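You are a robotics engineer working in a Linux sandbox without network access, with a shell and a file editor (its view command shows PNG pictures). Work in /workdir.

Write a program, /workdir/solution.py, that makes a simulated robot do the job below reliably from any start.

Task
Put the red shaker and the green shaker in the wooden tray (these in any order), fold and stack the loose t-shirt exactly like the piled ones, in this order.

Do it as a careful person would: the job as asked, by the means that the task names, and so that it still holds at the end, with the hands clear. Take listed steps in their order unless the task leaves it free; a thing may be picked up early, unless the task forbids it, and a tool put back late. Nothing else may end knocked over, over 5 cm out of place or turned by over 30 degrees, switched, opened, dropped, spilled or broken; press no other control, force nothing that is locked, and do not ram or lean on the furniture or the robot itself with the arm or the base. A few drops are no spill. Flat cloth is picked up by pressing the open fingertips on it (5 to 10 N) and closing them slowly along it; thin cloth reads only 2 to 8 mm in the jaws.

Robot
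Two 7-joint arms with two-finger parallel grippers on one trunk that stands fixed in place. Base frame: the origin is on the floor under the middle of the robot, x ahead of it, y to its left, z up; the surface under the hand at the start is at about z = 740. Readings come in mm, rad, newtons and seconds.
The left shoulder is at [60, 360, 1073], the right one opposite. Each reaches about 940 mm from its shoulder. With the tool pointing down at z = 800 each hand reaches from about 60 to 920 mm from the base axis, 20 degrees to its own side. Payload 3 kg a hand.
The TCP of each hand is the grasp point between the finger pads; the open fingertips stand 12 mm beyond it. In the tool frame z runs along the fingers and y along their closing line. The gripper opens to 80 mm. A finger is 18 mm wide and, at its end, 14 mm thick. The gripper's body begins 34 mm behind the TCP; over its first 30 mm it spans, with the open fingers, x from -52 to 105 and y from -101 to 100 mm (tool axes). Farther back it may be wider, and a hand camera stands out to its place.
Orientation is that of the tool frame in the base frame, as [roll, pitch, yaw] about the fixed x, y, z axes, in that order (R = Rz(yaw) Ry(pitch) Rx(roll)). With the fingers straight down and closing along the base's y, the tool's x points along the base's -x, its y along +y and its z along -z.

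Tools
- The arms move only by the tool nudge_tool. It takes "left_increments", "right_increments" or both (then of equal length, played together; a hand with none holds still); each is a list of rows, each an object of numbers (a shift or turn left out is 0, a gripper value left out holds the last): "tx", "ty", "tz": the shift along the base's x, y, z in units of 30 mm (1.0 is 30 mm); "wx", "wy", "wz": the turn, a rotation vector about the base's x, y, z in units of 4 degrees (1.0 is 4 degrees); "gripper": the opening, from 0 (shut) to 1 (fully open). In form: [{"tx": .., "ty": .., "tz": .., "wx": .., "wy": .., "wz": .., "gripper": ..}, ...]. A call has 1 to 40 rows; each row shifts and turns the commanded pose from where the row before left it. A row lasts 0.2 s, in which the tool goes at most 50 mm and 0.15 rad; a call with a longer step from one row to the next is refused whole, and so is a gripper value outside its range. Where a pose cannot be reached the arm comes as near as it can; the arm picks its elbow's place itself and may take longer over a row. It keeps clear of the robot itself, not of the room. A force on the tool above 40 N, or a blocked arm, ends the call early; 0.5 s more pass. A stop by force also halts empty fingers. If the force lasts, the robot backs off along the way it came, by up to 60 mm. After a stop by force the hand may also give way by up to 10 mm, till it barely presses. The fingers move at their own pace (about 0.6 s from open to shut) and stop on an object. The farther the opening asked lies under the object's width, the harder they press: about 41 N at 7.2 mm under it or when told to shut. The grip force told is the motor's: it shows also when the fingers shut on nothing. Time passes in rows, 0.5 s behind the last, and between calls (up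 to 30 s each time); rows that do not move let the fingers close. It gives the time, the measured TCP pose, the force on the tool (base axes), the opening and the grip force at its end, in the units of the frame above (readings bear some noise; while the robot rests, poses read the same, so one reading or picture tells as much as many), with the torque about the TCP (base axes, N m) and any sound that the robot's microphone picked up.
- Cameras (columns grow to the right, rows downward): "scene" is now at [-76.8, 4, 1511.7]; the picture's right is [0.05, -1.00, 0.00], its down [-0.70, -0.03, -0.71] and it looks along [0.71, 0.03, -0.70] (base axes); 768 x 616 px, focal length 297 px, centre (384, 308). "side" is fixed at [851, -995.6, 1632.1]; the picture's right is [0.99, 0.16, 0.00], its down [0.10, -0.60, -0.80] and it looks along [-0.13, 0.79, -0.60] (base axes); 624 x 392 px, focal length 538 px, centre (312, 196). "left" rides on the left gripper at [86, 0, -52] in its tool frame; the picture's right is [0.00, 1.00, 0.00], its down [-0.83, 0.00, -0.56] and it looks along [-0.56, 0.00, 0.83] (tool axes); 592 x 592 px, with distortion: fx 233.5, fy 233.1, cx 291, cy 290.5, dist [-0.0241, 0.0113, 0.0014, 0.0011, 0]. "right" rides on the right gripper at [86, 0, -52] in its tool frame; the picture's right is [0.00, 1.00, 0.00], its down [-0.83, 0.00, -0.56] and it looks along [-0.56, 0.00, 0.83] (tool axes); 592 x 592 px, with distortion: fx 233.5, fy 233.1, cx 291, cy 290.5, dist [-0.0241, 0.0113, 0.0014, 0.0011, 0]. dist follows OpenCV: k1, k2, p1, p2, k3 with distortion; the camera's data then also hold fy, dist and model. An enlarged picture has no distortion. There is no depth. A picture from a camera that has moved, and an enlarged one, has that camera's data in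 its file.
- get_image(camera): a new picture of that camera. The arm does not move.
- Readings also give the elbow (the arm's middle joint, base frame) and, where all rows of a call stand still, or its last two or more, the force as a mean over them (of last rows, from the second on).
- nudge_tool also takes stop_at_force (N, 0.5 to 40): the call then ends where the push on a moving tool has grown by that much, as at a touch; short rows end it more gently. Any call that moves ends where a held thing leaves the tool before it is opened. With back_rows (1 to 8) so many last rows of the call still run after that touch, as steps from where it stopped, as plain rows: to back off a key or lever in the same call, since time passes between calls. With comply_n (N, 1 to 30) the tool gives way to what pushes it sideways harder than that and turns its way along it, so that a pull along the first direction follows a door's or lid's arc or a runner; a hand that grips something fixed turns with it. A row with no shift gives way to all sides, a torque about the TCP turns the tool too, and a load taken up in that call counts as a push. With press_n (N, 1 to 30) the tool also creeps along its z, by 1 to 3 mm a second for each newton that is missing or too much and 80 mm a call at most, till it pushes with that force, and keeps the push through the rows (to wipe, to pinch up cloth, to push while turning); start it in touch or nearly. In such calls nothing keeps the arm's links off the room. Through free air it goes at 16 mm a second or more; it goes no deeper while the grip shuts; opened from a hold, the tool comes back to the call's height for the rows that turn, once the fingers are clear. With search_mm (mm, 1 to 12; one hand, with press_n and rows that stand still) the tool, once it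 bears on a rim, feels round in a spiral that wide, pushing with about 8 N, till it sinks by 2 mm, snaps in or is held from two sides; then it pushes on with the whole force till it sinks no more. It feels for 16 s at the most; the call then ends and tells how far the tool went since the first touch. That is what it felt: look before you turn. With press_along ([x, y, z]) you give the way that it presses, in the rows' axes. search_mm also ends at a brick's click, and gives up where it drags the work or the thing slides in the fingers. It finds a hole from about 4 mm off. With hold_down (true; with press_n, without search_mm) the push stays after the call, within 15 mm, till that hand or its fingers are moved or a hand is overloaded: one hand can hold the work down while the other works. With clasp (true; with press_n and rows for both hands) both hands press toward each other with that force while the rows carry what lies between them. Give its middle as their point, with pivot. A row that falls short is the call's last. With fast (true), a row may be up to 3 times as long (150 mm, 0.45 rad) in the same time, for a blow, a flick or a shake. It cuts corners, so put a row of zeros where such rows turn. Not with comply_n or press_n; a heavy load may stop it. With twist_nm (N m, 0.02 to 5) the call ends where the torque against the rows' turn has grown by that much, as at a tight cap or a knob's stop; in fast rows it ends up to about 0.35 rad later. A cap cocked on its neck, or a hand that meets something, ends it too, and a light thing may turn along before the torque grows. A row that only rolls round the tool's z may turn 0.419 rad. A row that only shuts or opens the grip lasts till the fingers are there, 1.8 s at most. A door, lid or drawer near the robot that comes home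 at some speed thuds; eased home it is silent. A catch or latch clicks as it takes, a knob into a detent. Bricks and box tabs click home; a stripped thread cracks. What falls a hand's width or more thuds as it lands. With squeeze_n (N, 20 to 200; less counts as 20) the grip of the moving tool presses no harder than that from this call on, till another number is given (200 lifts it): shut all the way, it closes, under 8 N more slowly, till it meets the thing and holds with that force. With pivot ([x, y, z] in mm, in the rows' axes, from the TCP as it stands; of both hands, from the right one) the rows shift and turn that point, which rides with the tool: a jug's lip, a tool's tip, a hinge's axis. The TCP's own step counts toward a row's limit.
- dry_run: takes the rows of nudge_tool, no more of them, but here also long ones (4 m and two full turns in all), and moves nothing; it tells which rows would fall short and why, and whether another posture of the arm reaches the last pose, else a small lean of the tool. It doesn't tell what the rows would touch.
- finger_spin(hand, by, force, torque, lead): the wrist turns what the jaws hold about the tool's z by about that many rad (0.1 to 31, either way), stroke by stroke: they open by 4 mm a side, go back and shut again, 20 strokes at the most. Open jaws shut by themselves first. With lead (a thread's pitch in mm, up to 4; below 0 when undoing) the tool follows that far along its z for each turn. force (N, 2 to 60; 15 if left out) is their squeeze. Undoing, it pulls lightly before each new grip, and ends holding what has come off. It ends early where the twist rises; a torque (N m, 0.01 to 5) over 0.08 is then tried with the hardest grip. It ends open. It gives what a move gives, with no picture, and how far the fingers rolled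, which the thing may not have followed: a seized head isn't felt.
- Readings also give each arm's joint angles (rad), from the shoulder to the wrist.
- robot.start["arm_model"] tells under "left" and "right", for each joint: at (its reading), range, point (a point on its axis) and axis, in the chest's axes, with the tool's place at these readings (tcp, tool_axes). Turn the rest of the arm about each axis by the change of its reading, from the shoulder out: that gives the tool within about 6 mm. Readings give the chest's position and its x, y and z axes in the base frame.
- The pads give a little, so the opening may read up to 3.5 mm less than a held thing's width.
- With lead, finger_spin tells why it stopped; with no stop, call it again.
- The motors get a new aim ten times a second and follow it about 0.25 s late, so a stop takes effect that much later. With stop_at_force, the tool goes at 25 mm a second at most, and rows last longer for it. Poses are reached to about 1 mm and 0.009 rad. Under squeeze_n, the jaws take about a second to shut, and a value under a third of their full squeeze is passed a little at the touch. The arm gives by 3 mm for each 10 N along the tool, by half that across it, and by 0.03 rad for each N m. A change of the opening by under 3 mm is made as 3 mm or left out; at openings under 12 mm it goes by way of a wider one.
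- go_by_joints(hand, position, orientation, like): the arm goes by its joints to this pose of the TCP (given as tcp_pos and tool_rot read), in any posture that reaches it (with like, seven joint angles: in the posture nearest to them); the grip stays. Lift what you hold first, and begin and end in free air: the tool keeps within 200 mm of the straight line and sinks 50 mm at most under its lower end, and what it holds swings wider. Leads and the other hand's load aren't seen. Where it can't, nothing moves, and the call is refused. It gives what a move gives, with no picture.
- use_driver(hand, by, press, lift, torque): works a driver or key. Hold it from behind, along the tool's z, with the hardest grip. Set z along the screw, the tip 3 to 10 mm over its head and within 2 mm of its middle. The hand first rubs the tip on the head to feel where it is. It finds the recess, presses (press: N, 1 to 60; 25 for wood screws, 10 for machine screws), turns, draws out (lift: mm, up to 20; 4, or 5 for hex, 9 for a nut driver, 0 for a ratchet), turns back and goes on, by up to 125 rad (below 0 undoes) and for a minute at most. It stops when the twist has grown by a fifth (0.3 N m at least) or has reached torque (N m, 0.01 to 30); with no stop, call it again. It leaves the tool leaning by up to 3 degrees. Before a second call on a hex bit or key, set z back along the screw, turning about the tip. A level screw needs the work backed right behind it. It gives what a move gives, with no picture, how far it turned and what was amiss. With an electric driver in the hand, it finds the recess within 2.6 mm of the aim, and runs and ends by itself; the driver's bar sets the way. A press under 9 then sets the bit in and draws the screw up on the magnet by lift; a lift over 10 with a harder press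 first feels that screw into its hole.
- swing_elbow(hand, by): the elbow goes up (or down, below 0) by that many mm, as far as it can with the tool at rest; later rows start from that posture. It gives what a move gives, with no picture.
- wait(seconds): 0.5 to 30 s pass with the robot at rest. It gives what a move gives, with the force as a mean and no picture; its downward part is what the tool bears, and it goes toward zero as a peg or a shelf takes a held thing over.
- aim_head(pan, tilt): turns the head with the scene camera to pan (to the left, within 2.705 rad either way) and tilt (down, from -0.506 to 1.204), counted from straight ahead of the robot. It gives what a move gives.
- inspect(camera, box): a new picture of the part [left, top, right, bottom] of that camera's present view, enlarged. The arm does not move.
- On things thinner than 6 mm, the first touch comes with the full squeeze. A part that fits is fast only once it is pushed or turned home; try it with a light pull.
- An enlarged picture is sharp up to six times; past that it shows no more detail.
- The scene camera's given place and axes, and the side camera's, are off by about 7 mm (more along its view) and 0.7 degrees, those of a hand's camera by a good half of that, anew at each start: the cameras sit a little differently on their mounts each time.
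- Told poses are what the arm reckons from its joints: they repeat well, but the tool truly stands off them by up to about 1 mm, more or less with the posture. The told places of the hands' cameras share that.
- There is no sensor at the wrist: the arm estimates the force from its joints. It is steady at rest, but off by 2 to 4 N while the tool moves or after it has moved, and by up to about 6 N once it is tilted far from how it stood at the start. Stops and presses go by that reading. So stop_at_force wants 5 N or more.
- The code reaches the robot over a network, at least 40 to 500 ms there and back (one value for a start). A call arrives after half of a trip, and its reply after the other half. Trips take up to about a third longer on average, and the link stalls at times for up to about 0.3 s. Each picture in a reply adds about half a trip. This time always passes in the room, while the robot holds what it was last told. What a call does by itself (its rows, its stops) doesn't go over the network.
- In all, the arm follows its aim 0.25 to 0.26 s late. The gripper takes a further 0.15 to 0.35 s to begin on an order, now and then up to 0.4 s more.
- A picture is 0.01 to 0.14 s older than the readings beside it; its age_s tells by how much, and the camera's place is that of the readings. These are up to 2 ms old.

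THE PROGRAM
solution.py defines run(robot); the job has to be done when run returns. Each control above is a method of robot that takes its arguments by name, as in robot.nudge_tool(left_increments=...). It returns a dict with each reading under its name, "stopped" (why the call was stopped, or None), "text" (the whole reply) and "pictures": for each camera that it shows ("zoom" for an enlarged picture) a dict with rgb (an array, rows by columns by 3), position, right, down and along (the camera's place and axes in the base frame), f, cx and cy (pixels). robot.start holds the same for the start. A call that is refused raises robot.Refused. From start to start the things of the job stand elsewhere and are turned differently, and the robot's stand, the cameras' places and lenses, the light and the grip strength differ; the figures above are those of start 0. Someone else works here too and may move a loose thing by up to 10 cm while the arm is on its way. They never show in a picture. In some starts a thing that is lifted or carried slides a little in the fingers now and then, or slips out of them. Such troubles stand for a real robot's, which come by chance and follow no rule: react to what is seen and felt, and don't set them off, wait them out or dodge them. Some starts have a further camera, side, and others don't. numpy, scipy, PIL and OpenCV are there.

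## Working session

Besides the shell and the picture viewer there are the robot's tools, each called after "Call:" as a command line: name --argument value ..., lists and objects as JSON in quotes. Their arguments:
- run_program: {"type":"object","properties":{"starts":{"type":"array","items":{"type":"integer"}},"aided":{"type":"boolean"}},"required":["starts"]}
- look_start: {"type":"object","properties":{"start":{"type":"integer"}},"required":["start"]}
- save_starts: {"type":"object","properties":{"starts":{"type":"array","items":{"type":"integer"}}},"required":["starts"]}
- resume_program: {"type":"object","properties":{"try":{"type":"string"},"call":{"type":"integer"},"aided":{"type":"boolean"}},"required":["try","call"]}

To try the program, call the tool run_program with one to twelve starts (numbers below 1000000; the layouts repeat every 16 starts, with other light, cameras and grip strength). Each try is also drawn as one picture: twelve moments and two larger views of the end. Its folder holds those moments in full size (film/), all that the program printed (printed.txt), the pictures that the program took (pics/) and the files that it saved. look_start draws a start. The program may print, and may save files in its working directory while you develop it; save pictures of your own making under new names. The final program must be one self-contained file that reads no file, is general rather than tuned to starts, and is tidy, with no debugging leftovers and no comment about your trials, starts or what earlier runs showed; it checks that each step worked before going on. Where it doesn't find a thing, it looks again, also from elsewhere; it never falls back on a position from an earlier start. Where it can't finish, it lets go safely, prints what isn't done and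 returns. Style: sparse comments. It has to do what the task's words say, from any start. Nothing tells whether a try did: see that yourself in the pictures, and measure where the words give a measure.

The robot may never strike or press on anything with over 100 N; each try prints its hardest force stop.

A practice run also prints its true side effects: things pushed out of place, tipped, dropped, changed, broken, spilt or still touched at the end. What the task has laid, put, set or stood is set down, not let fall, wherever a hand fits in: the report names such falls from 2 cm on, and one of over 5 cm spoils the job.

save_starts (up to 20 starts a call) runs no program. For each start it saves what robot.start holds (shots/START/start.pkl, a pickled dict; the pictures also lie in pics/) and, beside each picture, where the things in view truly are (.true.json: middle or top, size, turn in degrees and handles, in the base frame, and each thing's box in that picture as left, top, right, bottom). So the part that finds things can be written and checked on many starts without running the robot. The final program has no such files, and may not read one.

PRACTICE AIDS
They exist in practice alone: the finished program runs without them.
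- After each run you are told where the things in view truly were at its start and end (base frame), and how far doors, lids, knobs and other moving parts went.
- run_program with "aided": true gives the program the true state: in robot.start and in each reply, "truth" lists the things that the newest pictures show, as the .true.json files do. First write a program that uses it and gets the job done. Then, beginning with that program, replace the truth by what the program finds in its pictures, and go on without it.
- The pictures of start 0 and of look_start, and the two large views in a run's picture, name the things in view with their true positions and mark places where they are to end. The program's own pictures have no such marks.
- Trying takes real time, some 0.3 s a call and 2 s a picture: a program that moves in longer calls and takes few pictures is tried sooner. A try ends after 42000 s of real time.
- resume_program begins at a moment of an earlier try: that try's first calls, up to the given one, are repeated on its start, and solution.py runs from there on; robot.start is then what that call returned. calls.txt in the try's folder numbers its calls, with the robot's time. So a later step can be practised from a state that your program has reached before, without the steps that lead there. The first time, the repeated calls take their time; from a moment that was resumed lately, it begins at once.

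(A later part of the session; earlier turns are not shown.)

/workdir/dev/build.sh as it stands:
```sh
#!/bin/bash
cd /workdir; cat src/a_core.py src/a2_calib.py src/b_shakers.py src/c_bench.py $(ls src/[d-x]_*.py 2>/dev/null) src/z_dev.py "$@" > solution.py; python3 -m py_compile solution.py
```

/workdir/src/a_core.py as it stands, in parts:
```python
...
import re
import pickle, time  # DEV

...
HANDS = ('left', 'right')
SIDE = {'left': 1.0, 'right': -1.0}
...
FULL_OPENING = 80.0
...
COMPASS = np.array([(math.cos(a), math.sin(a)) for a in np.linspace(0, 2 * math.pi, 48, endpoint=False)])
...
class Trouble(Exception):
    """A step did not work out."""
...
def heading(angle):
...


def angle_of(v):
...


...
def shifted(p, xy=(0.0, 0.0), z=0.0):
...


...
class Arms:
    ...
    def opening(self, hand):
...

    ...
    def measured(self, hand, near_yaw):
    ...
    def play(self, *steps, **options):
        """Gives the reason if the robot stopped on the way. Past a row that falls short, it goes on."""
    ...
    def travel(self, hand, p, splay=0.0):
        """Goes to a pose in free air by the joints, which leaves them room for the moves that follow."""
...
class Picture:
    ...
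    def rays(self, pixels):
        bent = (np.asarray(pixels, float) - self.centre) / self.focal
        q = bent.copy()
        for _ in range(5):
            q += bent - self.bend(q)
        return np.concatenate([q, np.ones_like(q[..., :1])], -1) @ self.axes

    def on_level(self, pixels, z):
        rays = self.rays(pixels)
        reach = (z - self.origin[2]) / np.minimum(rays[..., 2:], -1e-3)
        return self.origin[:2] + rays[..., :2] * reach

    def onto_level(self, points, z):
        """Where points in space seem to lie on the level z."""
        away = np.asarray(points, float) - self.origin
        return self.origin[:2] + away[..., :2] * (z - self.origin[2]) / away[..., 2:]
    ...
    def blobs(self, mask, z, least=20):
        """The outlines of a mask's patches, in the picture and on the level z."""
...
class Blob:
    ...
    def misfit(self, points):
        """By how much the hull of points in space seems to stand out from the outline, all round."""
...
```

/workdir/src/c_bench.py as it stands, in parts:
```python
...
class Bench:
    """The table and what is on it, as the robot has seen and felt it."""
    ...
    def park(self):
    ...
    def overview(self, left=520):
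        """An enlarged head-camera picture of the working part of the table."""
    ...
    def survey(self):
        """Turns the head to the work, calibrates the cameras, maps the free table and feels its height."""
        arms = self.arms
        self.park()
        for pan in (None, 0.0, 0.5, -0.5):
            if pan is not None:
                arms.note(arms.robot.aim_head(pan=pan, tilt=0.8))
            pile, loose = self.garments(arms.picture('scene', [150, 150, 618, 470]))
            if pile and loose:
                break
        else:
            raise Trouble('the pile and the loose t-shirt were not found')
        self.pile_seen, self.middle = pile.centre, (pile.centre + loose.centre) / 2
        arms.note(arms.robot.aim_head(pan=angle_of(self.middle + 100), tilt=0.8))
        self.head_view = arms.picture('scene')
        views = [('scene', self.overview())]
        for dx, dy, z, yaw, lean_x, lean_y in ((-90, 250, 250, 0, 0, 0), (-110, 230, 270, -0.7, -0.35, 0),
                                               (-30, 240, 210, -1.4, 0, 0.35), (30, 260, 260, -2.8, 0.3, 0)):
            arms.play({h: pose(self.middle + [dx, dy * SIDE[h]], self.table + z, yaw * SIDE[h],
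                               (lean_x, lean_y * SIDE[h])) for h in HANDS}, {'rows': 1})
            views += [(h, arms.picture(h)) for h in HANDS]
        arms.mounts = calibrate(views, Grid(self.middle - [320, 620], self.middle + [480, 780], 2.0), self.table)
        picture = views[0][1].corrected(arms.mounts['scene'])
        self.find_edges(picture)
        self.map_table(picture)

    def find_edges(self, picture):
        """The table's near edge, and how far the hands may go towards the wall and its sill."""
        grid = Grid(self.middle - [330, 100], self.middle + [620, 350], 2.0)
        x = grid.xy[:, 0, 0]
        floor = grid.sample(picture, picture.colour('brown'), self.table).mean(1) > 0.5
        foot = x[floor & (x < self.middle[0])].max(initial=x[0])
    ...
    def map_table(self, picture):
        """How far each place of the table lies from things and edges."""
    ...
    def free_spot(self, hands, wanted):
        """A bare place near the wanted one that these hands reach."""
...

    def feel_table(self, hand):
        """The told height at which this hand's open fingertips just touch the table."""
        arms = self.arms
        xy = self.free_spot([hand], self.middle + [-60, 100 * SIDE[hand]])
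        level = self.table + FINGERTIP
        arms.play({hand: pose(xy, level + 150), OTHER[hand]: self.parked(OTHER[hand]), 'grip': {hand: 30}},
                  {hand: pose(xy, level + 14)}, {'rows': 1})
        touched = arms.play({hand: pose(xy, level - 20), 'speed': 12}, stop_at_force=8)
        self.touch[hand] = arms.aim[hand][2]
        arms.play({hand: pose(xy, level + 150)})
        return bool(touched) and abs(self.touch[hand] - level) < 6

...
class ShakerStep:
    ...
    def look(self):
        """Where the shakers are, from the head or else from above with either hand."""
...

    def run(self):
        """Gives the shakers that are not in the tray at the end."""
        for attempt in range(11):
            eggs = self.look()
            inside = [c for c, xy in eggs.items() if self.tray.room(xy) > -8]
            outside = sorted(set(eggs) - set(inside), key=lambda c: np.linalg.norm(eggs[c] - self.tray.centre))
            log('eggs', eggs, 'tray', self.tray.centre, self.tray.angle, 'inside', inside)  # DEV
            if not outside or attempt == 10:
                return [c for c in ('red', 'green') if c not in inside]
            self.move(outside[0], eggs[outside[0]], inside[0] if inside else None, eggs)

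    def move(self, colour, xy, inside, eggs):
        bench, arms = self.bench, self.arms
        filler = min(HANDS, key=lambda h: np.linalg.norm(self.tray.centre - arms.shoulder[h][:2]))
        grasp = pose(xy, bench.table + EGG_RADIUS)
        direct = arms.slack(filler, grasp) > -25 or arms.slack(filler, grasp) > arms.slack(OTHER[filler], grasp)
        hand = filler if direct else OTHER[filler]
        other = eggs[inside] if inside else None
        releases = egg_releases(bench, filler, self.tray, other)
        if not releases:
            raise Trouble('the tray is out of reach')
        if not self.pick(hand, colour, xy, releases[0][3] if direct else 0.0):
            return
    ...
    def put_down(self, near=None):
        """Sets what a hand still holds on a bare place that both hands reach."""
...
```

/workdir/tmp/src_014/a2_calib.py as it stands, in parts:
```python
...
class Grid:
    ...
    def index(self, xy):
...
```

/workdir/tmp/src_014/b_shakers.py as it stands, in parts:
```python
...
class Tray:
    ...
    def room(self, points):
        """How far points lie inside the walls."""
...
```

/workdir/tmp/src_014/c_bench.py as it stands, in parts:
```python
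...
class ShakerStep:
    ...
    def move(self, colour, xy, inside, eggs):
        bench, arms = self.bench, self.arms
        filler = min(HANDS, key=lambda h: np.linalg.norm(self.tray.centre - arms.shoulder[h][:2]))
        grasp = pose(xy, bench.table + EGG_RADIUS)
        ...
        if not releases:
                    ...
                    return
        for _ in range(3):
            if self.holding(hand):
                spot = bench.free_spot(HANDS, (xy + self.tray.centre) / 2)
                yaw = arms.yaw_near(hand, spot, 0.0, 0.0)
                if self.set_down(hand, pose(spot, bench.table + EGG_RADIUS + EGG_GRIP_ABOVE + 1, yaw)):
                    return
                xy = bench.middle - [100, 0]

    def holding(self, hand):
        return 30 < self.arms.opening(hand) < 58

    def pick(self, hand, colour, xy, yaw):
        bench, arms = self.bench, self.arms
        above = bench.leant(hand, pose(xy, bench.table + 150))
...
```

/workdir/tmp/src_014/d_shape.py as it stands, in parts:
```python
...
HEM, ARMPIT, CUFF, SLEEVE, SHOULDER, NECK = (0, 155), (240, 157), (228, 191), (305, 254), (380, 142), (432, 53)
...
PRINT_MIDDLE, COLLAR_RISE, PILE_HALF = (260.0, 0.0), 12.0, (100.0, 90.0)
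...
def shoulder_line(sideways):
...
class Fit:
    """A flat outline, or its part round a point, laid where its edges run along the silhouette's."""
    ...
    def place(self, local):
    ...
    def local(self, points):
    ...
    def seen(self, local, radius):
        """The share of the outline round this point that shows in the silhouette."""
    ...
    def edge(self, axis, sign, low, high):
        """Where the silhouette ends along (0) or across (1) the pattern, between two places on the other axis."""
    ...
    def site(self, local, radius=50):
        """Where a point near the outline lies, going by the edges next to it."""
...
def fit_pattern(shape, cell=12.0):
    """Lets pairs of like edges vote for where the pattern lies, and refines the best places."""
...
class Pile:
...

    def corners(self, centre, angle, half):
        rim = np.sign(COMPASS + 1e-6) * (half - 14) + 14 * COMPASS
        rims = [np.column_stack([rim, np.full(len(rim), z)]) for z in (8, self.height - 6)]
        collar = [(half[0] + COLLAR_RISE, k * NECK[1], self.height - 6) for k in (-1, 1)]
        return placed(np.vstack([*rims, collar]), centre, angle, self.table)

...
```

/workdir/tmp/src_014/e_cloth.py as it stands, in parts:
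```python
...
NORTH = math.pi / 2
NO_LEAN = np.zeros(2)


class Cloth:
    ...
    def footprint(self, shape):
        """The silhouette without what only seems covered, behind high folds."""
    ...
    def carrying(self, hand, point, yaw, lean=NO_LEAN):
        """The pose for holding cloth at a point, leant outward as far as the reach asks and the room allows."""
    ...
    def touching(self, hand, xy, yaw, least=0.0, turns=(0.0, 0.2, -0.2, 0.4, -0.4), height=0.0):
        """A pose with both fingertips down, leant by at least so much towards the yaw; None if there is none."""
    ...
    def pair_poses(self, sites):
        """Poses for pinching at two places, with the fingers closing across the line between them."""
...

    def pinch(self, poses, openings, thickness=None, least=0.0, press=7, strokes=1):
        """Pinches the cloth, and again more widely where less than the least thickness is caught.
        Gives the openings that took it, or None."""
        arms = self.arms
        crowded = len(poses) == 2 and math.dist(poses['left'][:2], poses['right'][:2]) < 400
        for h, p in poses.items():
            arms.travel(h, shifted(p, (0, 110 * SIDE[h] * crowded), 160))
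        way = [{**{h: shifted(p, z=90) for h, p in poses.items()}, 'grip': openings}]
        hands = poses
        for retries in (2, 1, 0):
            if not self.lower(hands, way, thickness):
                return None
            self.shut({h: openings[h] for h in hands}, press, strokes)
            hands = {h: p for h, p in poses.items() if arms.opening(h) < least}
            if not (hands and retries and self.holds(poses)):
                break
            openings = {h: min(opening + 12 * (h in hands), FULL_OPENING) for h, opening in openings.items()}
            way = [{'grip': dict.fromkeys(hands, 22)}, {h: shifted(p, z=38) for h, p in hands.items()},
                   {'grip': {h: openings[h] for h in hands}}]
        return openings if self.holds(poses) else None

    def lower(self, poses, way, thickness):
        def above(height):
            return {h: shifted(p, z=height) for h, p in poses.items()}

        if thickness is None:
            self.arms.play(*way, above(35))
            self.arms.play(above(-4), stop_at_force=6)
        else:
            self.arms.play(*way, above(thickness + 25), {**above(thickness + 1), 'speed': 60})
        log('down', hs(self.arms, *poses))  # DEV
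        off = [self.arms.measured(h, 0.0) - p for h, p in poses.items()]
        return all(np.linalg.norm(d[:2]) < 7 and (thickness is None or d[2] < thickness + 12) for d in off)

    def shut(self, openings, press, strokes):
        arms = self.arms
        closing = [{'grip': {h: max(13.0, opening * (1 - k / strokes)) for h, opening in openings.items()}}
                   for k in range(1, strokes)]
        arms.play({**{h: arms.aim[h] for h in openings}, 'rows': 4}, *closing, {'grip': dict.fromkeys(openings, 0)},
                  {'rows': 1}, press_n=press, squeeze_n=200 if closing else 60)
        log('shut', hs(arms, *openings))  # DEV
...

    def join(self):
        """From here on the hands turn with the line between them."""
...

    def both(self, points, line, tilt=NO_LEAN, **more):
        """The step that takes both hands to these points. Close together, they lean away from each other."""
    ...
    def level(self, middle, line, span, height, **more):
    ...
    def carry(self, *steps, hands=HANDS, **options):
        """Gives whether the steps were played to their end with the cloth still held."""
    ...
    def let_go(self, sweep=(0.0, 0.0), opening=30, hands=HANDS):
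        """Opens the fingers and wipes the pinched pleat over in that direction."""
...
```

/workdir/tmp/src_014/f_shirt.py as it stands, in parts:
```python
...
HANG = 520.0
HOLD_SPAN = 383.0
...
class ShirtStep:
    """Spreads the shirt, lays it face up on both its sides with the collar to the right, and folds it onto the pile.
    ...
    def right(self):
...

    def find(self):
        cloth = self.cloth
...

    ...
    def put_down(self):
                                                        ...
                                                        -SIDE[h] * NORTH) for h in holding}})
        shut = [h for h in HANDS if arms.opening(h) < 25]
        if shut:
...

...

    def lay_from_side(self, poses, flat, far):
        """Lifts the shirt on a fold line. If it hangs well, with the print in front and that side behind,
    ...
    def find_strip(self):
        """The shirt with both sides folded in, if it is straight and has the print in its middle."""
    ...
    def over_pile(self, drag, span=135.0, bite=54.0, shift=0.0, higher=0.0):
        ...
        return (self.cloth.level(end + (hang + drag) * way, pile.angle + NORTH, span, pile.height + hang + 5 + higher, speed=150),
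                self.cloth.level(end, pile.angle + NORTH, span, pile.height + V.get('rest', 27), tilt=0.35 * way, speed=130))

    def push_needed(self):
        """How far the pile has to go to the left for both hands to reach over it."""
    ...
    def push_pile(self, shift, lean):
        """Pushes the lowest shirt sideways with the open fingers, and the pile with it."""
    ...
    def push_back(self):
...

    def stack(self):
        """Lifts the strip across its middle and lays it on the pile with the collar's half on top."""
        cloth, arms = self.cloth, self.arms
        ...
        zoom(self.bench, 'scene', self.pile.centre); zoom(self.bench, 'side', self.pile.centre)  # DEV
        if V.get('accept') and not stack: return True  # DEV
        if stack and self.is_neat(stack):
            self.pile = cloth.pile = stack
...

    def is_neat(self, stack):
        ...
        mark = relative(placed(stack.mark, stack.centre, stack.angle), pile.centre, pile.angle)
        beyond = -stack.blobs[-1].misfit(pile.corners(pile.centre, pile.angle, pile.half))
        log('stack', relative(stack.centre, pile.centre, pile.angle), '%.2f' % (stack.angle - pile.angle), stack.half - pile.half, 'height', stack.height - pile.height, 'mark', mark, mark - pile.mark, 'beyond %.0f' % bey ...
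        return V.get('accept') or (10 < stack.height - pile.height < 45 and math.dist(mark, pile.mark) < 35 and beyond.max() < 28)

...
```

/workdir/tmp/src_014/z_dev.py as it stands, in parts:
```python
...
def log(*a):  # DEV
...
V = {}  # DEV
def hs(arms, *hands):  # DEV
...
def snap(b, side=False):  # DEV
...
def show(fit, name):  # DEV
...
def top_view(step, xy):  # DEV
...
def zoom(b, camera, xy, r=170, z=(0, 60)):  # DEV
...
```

```bash
cd /workdir; python3 - <<'E'
def sub(f, a, b, n=1):
    s=open(f).read(); assert s.count(a)>=1, (f,a); open(f,'w').write(s.replace(a,b) if n==0 else s.replace(a,b,n))
def between(f, a, b, new):
    s=open(f).read(); i=s.index(a); j=s.index(b,i) if b else len(s); open(f,'w').write(s[:i]+new+s[j:])
sub('src/c_bench.py',"""        self.map_table(picture)

    def find_edges""","""        self.map_table(picture)
        for hand in HANDS:
            if not any(self.feel_table(hand, self.middle + [-60, aside * SIDE[hand]]) for aside in (100, 300, -100)):
                raise Trouble('the table top was not felt')
        log(self.touch)  # DEV

    def find_edges""")
sub('src/c_bench.py','''    def feel_table(self, hand):
        """The told height at which this hand's open fingertips just touch the table."""
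        arms = self.arms
        xy = self.free_spot([hand], self.middle + [-60, 100 * SIDE[hand]])
''','''    def feel_table(self, hand, near):
        """Finds the told height at which this hand's fingertips just touch the table."""
        arms = self.arms
        xy = self.free_spot([hand], near)
''')
sub('src/c_bench.py',"""        return bool(touched) and abs(self.touch[hand] - level) < 6""","""        return touched and abs(self.touch[hand] - level) < 6""")

between('src/e_cloth.py','    def pinch(','    def join(','''    def pinch(self, poses, openings, thickness=None, least=0.0, press=7, strokes=1):
        """Pinches the cloth, and again more widely where less than the least thickness is caught.
        Gives the openings that took it, or None."""
        arms = self.arms
        crowded = len(poses) == 2 and math.dist(poses['left'][:2], poses['right'][:2]) < 400
        for h, p in poses.items():
            arms.travel(h, shifted(p, (0, 110 * SIDE[h] * crowded), 160))
        way = [{**{h: shifted(p, z=90) for h, p in poses.items()}, 'grip': openings}]
        hands = poses
        for retries in (2, 1, 0):
            if not (self.lower(hands, way, thickness) and self.close(hands, openings, press, strokes)):
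                return None
            hands = {h: p for h, p in poses.items() if arms.opening(h) < least}
            if not (hands and retries and self.holds(poses)):
                break
            openings = {h: min(opening + 12 * (h in hands), FULL_OPENING) for h, opening in openings.items()}
            way = [{'grip': dict.fromkeys(hands, 22)}, {h: shifted(p, z=38) for h, p in hands.items()},
                   {'grip': {h: openings[h] for h in hands}}]
        return openings if self.holds(poses) else None

    def lower(self, poses, way, thickness):
        def above(height):
            return {h: shifted(p, z=height) for h, p in poses.items()}

        if thickness is None:
            stopped = self.arms.play(*way, above(35))
            self.arms.play(above(-4), stop_at_force=6)
        else:
            stopped = self.arms.play(*way, above(thickness + 25), {**above(thickness + 1), 'speed': 60})
        log('down', hs(self.arms, *poses))  # DEV
        off = [self.arms.measured(h, 0.0) - p for h, p in poses.items()]
        return not stopped and all(np.linalg.norm(d[:2]) < 7 and (thickness is None or d[2] < thickness + 12) for d in off)

    def close(self, poses, openings, press, strokes):
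        """Presses on the cloth and shuts the fingers. On the bare table they would jam, so there they rise first."""
        arms = self.arms
        if arms.play({**{h: arms.aim[h] for h in poses}, 'rows': 6}, press_n=press):
            return False
        log('pressed', {h: round(arms.aim[h][2] - p[2], 1) for h, p in poses.items()}, hs(arms, *poses))  # DEV
        bare = [h for h, p in poses.items() if arms.aim[h][2] - p[2] < BARE_WITHIN]
        if bare:
            arms.play({h: shifted(arms.aim[h], z=4.5) for h in bare}, {'rows': 1}, {'grip': dict.fromkeys(bare, 0)},
                      {'rows': 1}, squeeze_n=60)
        hands = [h for h in poses if h not in bare]
        steps = [{'grip': {h: max(13.0, openings[h] * (1 - k / strokes)) for h in hands}} for k in range(1, strokes)]
        last = [{'grip': dict.fromkeys(hands, 0)}, {'rows': 1}]
        stopped = hands and arms.play({h: arms.aim[h] for h in hands}, *steps, *last, press_n=press,
                                      squeeze_n=200 if steps else 60)
        if stopped and 'force' not in stopped:
            stopped = arms.play(*last, press_n=press)
        log('shut', bare, hs(arms, *poses))  # DEV
        return not stopped

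    def holds(self, hands=HANDS):
        return all(self.arms.shut[h] and 0.15 < self.arms.opening(h) < 25 for h in hands)

''')
sub('src/e_cloth.py',"NO_LEAN = np.zeros(2)\n","NO_LEAN = np.zeros(2)\nBARE_WITHIN = 0.9\n")
sub('src/d_shape.py','''    def corners(self, centre, angle, half):
        rim = np.sign(COMPASS + 1e-6) * (half - 14) + 14 * COMPASS
        rims = [np.column_stack([rim, np.full(len(rim), z)]) for z in (8, self.height - 6)]
        collar = [(half[0] + COLLAR_RISE, k * NECK[1], self.height - 6) for k in (-1, 1)]
''','''    def corners(self, centre, angle, half):
        rim = np.sign(COMPASS + 1e-6) * (half - 14) + 14 * COMPASS
        rims = [np.column_stack([rim, np.full(len(rim), z)]) for z in (8, self.height - 6)]
        collar = [(half[0] + COLLAR_RISE, k * NECK[1], self.height - 6) for k in (-1, 1)]
''')

f='src/f_shirt.py'
between(f,'    def run(self):','    def find(self):','''    def run(self):
        spreads = holds = edges = 0
        for _ in range(V.get('rounds', 30)):
            shape = self.find()
            fit = fit_pattern(shape)
            show(fit, 'any')  # DEV
            opened = self.expected is not None and math.dist(fit.origin, self.expected) < 110
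            self.expected = None
            if holds < 4 and (hold := self.side_hold(fit, opened)):
                holds += 1
                if self.lay_from_side(*hold) and self.stack():
                    return self.push_back()
            elif edges < 2 and (poses := self.edge_hold(fit)):
                edges += 1
                self.lay_from_edge(poses)
            else:
                self.spread(shape, fit, spreads % 2)
                spreads, holds, edges = spreads + 1, 0, 0
            self.put_down()
        raise Trouble('the t-shirt could not be folded neatly')

''')
between(f,'        shut = [h for h in HANDS if arms.opening(h) < 25]','    def lay_from_side(','''        low = [h for h in HANDS if arms.shut[h] or arms.aim[h][2] < self.bench.table + 60]
        if low:
            cloth.let_go(opening=60, hands=low)

    def first_hold(self, shape, fit, from_left):
        """Where the left hand takes the shirt: by a sleeve if one shows, else by an end that stands out."""
        places = [(fit.site((295, k * 225)), heading(fit.angle + k * NORTH)) for k in (1, -1)
                  if fit.score > 600 and fit.seen((280, k * 225), 60) > 0.7]
        shape = self.cloth.footprint(shape) or shape
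        liked = np.array([0, 0.4 if from_left else -0.4]) + 0.7 * heading(fit.angle) * (fit.score > 500)
        tips = sorted(shape.tips(), key=lambda t: -liked @ t[0] - np.linalg.norm(t[0] - shape.centre))
        log('tips', [t[0].round() for t in tips], 'sleeves', len(places))  # DEV
        places += [(xy - 22 * way, way) for xy, way in tips] + [(shape.centre, heading(math.pi))]
        for xy, way in places:
            bearing = self.arms.bearing('left', xy)
            outward = way @ heading(bearing) > 0
            p = self.cloth.touching('left', xy, bearing - math.pi * outward, turns=(0.0, 0.2, 0.4))
            if p is not None:
                return p
        raise Trouble('the t-shirt is out of reach')

    def spread(self, shape, fit, from_left):
        """Hangs the shirt from one hand and trails it across the table, then lifts it by both ends and lays it out."""
        cloth, arms, bench = self.cloth, self.arms, self.bench
        if not cloth.pinch({'left': self.first_hold(shape, fit, from_left)}, {'left': 50}):
            return
        x, y = max(bench.front + 170, 500), max(self.right() + 45, -330)
        if not cloth.carry({'left': shifted(arms.aim['left'], z=50), 'speed': 130},
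                           {'left': cloth.carrying('left', [x, y + HANG + 10, HANG], -NORTH)}, {'rows': 2},
                           {'left': cloth.carrying('left', [x, y, 24], -NORTH), 'speed': 200}, hands=['left']):
            return
        cloth.let_go(opening=40, hands=['left'])
        trail = cloth.look(12)
        tips = sorted(trail.tips() if trail else [], key=lambda t: math.dist(t[0], (x, y)))
        log('ends', [t[0].round() for t in tips])  # DEV
        options = (cloth.pair_poses({'right': a - 20 * u, 'left': b - 14 * v})
                   for a, u in tips[:2] for b, v in tips[:-3:-1] if math.dist(a, b) > 280)
        poses = next(filter(None, options), None)
        if poses and cloth.pinch(poses, {'right': 46, 'left': 40}, 6):
            self.lay_out(370)

    def lay_out(self, height, tilt=0.0):
        """Lifts the shirt with both hands, pulls it taut and lays it down away from the robot. Gives where they end."""
        cloth, arms, bench = self.cloth, self.arms, self.bench
        cloth.join()
        end = np.array([max(bench.front + 330, 715), max(self.right() + 70, -345)])
        while cloth.tray.room(end) > -60:
            end += (0, 10) if end[1] + 630 < cloth.left else (-10, 0)
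        end[1] += 235
        begin, middle, span = np.array([max(end[0] - 345, 370), end[1]]), cloth.middle(), cloth.span() - 3
        if not cloth.carry(cloth.level(middle, cloth.line, span, 60, speed=150),
                           cloth.level((middle + begin) / 2, (cloth.line + NORTH) / 2, max(span, 220), 0.7 * height),
                           cloth.level(begin, NORTH, max(span, 220), height)):
            return None
        arms.play(cloth.level(begin, NORTH, 500, height), stop_at_force=5)
        log('taut', span, '->', cloth.span(), hs(arms, *HANDS))  # DEV
        span = 0.96 * cloth.span()
        if tilt: snap(bench, True)  # DEV
        # Hanging more from the left hand lets a flap fall open that is folded over below the right one.
        askew = cloth.both({h: [begin[0], begin[1] + SIDE[h] * span / 2 * math.cos(tilt),
                                height + SIDE[h] * span / 2 * math.sin(tilt)] for h in HANDS}, NORTH)
        shake = [askew, {'rows': 3}, cloth.level(begin, NORTH, span, height)] if tilt else []
        if tilt > 0.1: cloth.carry(*shake); snap(bench, True); shake = []  # DEV
        if not cloth.holds() or not cloth.carry(*shake, cloth.level(begin, NORTH, span, height - 60), {'rows': 1},
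                                                cloth.level(end, NORTH, span, 18, speed=200)):
            return None
        tips = {h: cloth.tip(h) for h in HANDS}
        cloth.let_go((10.0, 0.0), 40)
        return tips

    def hem_corner(self, fit, k):
        """The pattern fitted round one corner of the hem, whether that lies flat, and else a tip that may be it."""
        hem = Fit(fit.shape, fit.origin, fit.angle, part=(0, k * HEM[1]))
        flat = hem.seen((0, k * 105), 45) > 0.75 and hem.seen((60, k * 155), 60) > 0.6 and abs(hem.angle - fit.angle) < 0.3
        corner = fit.place((0, k * HEM[1]))
        tips = [xy - 18 * way for xy, way in fit.shape.tips() if math.dist(xy, corner) < 100]
        return hem if flat else None, min(tips, key=lambda xy: math.dist(xy, corner), default=None)

    def edge_hold(self, fit):
        """Poses at a corner of the hem and at the sleeve on its side. From there the whole shirt falls open."""
        for k in (1, -1) if fit.score > 450 else ():
            hem, tip = self.hem_corner(fit, k)
            sleeve = fit.seen((280, k * 225), 60) > 0.7 and fit.score > 600
            ends = [(angle_of(fit.local(xy) * [1, k] - HEM), xy - 20 * way) for xy, way in fit.shape.tips()
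                    if 170 < fit.local(xy)[0] < 450]
            turn, end = max(ends, key=lambda e: e[0], default=(-math.pi, None))
            sites = {'left': hem.place((20, k * 133)) if hem else tip,
                     'right': fit.site((295, k * 225)) if sleeve else end}
            log('edge', k, bool(hem), sleeve, '%.2f' % turn, sites)  # DEV
            if (hem or sleeve and tip is not None) and (sleeve or turn > -0.45):
                if poses := self.cloth.pair_poses(sites):
                    return poses
        return None

    def lay_from_edge(self, poses):
        if self.cloth.pinch(poses, {'right': 40, 'left': 30}, 6) and (tips := self.lay_out(490, V.get('tilt', 0.6))):
            self.expected = tips['left'] + [-125, 45]

    def side_hold(self, fit, opened):
        """Poses on one side's fold line at the shoulder and at the hem. If the hem is not flat there, its corner
        will do, unless something may lie on the chest that would catch on that line."""
        uncovered = opened or len(fit.shape.printed) > 250 and math.dist(fit.shape.printed.mean(0), fit.place(PRINT_MIDDLE)) < 30
        options = []
        for k in (1, -1) if fit.score > (480 if opened else 600) else ():
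            inner, outer = k * self.widths['right'] / 2, k * self.widths['left'] / 2
            hem, tip = self.hem_corner(fit, k)
            shoulder = fit.site((shoulder_line(inner) - 18, inner))
            flat = bool(hem) and abs(math.dist(shoulder, hem.place((15, outer))) - HOLD_SPAN + 5) < 35
            sites = {'right': shoulder, 'left': hem.place((15, outer)) if flat else tip if uncovered else None}
            log('side', k, 'shoulder %.2f' % fit.seen((405, k * 95), 45), bool(hem), flat, 'uncovered', opened, uncovered, len(fit.shape.printed), sites)  # DEV
            poses = fit.seen((405, k * 95), 45) > 0.65 and sites['left'] is not None and self.cloth.pair_poses(sites)
            if poses:
                options.append((poses, flat, k == 1))
        return max(options, key=lambda option: option[1:], default=None)

''')
sub(f,"""        for _ in range(3):
            if fit and self.push_needed():
                self.push_pile(self.push_needed(), 0.45)
                fit = self.find_strip()
        if not fit or self.push_needed():
            return False
        along = NECK[0] - self.length
        edges = {h: fit.edge(1, SIDE[h], along - 30, along + 30) - SIDE[h] * V.get('inset', 27) for h in HANDS}
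        poses = edges['left'] - edges['right'] > 105 and cloth.pair_poses({h: fit.place((along, e)) for h, e in edges.items()})
        bites = poses and cloth.pinch(poses, dict.fromkeys(HANDS, V.get('bite', 54)), 7, least=4.3, press=9, strokes=8)
        if not bites:
            return False
""","""        for _ in range(5):
            if fit and self.push_needed():
                self.push_pile(self.push_needed(), 0.45)
            elif not fit or (bites := self.pinch_strip(fit)):
                break
            self.put_down()
            fit = self.find_strip()
        else:
            return False
        if not fit:
            return False
""")
sub(f,"""    def stack(self):
""","""    def pinch_strip(self, fit):
        along = NECK[0] - self.length
        edges = {h: fit.edge(1, SIDE[h], along - 30, along + 30) - SIDE[h] * V.get('inset', 27) for h in HANDS}
        sites = {h: fit.place((along, edge)) for h, edge in edges.items()}
        poses = edges['left'] - edges['right'] > 105 and self.cloth.pair_poses(sites)
        return poses and self.cloth.pinch(poses, dict.fromkeys(HANDS, V.get('bite', 54)), 7, least=4.3, press=9, strokes=8)

    def stack(self):
""")
sub(f,"V.get('rest', 27)","V.get('rest', 25)")
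sub(f,"beyond = -stack.blobs[-1].misfit(pile.corners(pile.centre, pile.angle, pile.half))","beyond = -stack.blobs[-1].misfit(stack.corners(pile.centre, pile.angle, pile.half))")
sub(f,"        if V.get('accept') and not stack: return True  # DEV\n","")
sub(f,"return V.get('accept') or (10 < stack.height - pile.height < 45 and math.dist(mark, pile.mark) < 35 and beyond.max() < 28)","return 10 < stack.height - pile.height < 45 and math.dist(mark, pile.mark) < 35 and beyond.max() < V.get('neat', 25)")
open('src/g_job.py','w').write('''

# ---------------------------------------------------------------- the job

def run(robot):
    bench = Bench(robot)
    shakers, shirt = ShakerStep(bench), None
    outside, stacked = ['red', 'green'], False
    try:
        bench.survey()
        outside = shakers.run()
        log('left over', outside); variants(robot)  # DEV
        if not outside:
            shirt = ShirtStep(bench, shakers.tray)
            shirt.run()
            stacked = True
            outside = shakers.run()
    except (Trouble, robot.Refused) as trouble:
        log(traceback.format_exc())  # DEV
        print('Stopped:', trouble)
        if shirt and not stacked:
            shirt.put_down()
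        shakers.put_down()
    bench.park()
    for colour in outside:
        print(f'Not done: the {colour} shaker is not seen in the tray.')
    if not stacked:
        print('Not done: the t-shirt is not folded and stacked.')
    if shirt: finale(shirt)  # DEV
''')
sub('src/a_core.py',"import pickle, time  # DEV","import pickle, time, traceback  # DEV")
E
cat > dev/e11.py <<'E'
STARTS = {486.5: 0, 631.1: 1, 561.1: 2, 508.8: 3, 485.2: 4, 528.0: 5, 455.9: 6, 583.8: 7, 521.6: 8, 497.6: 9, 583.0: 10, 507.4: 11, 594.5: 12, 523.9: 13, 486.1: 14, 622.7: 15}
VARIANTS = {4: dict(), 13: dict(tilt=0.01, hem=10), 11: dict(shoulder=22, hem=10), 8: dict(tilt=0.01, shoulder=22, hem=14), 14: dict(hem=10, inset=24), 3: dict(tilt=0.01, shoulder=22, hem=6)}
def variants(robot):
    x = robot.start['left_tcp_pos'][0]
    V.update(rounds=8); V.update(VARIANTS.get(STARTS[min(STARTS, key=lambda k: abs(k - x))], {}))
    log('variant', V)
def finale(step):
    b = step.bench; c = step.cloth.pile.centre
    b.overview()
    if step.pushed: top_view(step, c); zoom(b, 'scene', c); zoom(b, 'side', c)
    log('end', [{k: v for k, v in t.items() if k in ('name', 'centre', 'corners', 'top_z', 'size', 'yaw')} for t in b.arms.state.get('truth') or [] if 'shirt' in t['name']])
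E
dev/build.sh dev/e11.py; sed -n '/def stack/,/def is_neat/p' src/f_shirt.py
```

```text
    def stack(self):
        """Lifts the strip across its middle and lays it on the pile with the collar's half on top."""
        cloth, arms = self.cloth, self.arms
        fit = self.find_strip()
        if fit: top_view(self, fit.shape.centre)  # DEV
        for _ in range(5):
            if fit and self.push_needed():
                self.push_pile(self.push_needed(), 0.45)
            elif not fit or (bites := self.pinch_strip(fit)):
                break
            self.put_down()
            fit = self.find_strip()
        else:
            return False
        if not fit:
            return False
        cloth.join()
        middle, span, way = cloth.middle(), cloth.span() + 9, heading(fit.angle)
        bite = np.mean(list(bites.values()))
        drag = next((d for d in range(V.get('drag2', 50), 0, -5) if cloth.reaches(self.over_pile(d, span, bite)[0])), 0)
        begin, end = self.over_pile(drag, span, bite)
        peel = [cloth.level(middle + go * way, cloth.line, span, z, speed=speed)
                for go, z, speed in ((0, 40, 100), (50, 140, 150), (130, 205, 150))]
        start = [*(middle + 130 * way), cloth.line]
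        goal = [*((begin['left'] + begin['right'])[:2] / 2), self.pile.angle + NORTH]
        turn = [cloth.level(v[:2], v[2], span, self.pile.height + self.length, speed=150) for v in np.linspace(start, goal, 5)[1:-1]]
        log('stacking drag', drag, 'span', span, bites)  # DEV
        if not cloth.carry(*peel, *turn, begin, {'rows': 2}):
            return False
        log('over pile', hs(arms, *HANDS)); zoom(self.bench, 'side', self.pile.centre + [60, 0], 200, (0, 280))  # DEV
        if not cloth.carry(end):
            return False
        log('on pile', hs(arms, *HANDS))  # DEV
        cloth.let_go(-24 * heading(self.pile.angle), 34)
        stack = cloth.measure_pile(self.pile.centre)
        zoom(self.bench, 'scene', self.pile.centre); zoom(self.bench, 'side', self.pile.centre)  # DEV
        if stack and self.is_neat(stack):
            self.pile = cloth.pile = stack
            return True
        self.take_off_pile()
        return False

    def is_neat(self, stack):
```

```bash
cd /workdir; ls; wc -l src/*.py dev/*.py; cat dev/build.sh
```

```text
__pycache__
dev
pics
runs
shots
solution.py
src
start0
tmp
   116 src/a2_calib.py
   350 src/a_core.py
   109 src/b_shakers.py
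   273 src/c_bench.py
   179 src/d_shape.py
   253 src/e_cloth.py
   357 src/f_shirt.py
    29 src/g_job.py
    33 src/z_dev.py
    15 dev/cs.py
    16 dev/e1.py
    30 dev/e10.py
    11 dev/e11.py
    19 dev/e2.py
    21 dev/e3.py
    17 dev/e4.py
     6 dev/e5.py
    62 dev/e6.py
    32 dev/e7.py
    19 dev/e8.py
    20 dev/e9.py
    45 dev/lib0.py
    47 dev/mkresume.py
   112 dev/mock.py
    11 dev/mockr.py
    12 dev/mont.py
    18 dev/o1.py
    36 dev/ortho.py
    24 dev/pk.py
    47 dev/r1.py
    42 dev/r2.py
    20 dev/stages.py
    32 dev/state.py
    12 dev/t1.py
    21 dev/t_cal.py
    41 dev/t_cal2.py
     9 dev/t_col.py
    15 dev/t_edge.py
    30 dev/t_fit.py
    11 dev/t_map.py
    22 dev/t_pile.py
    21 dev/t_sh.py
    18 dev/trails.py
     9 dev/truth.py
    16 dev/x.py
    17 dev/xlib.py
  2655 total
#!/bin/bash
cd /workdir; cat src/a_core.py src/a2_calib.py src/b_shakers.py src/c_bench.py $(ls src/[d-x]_*.py 2>/dev/null) src/z_dev.py "$@" > solution.py; python3 -m py_compile solution.py
```

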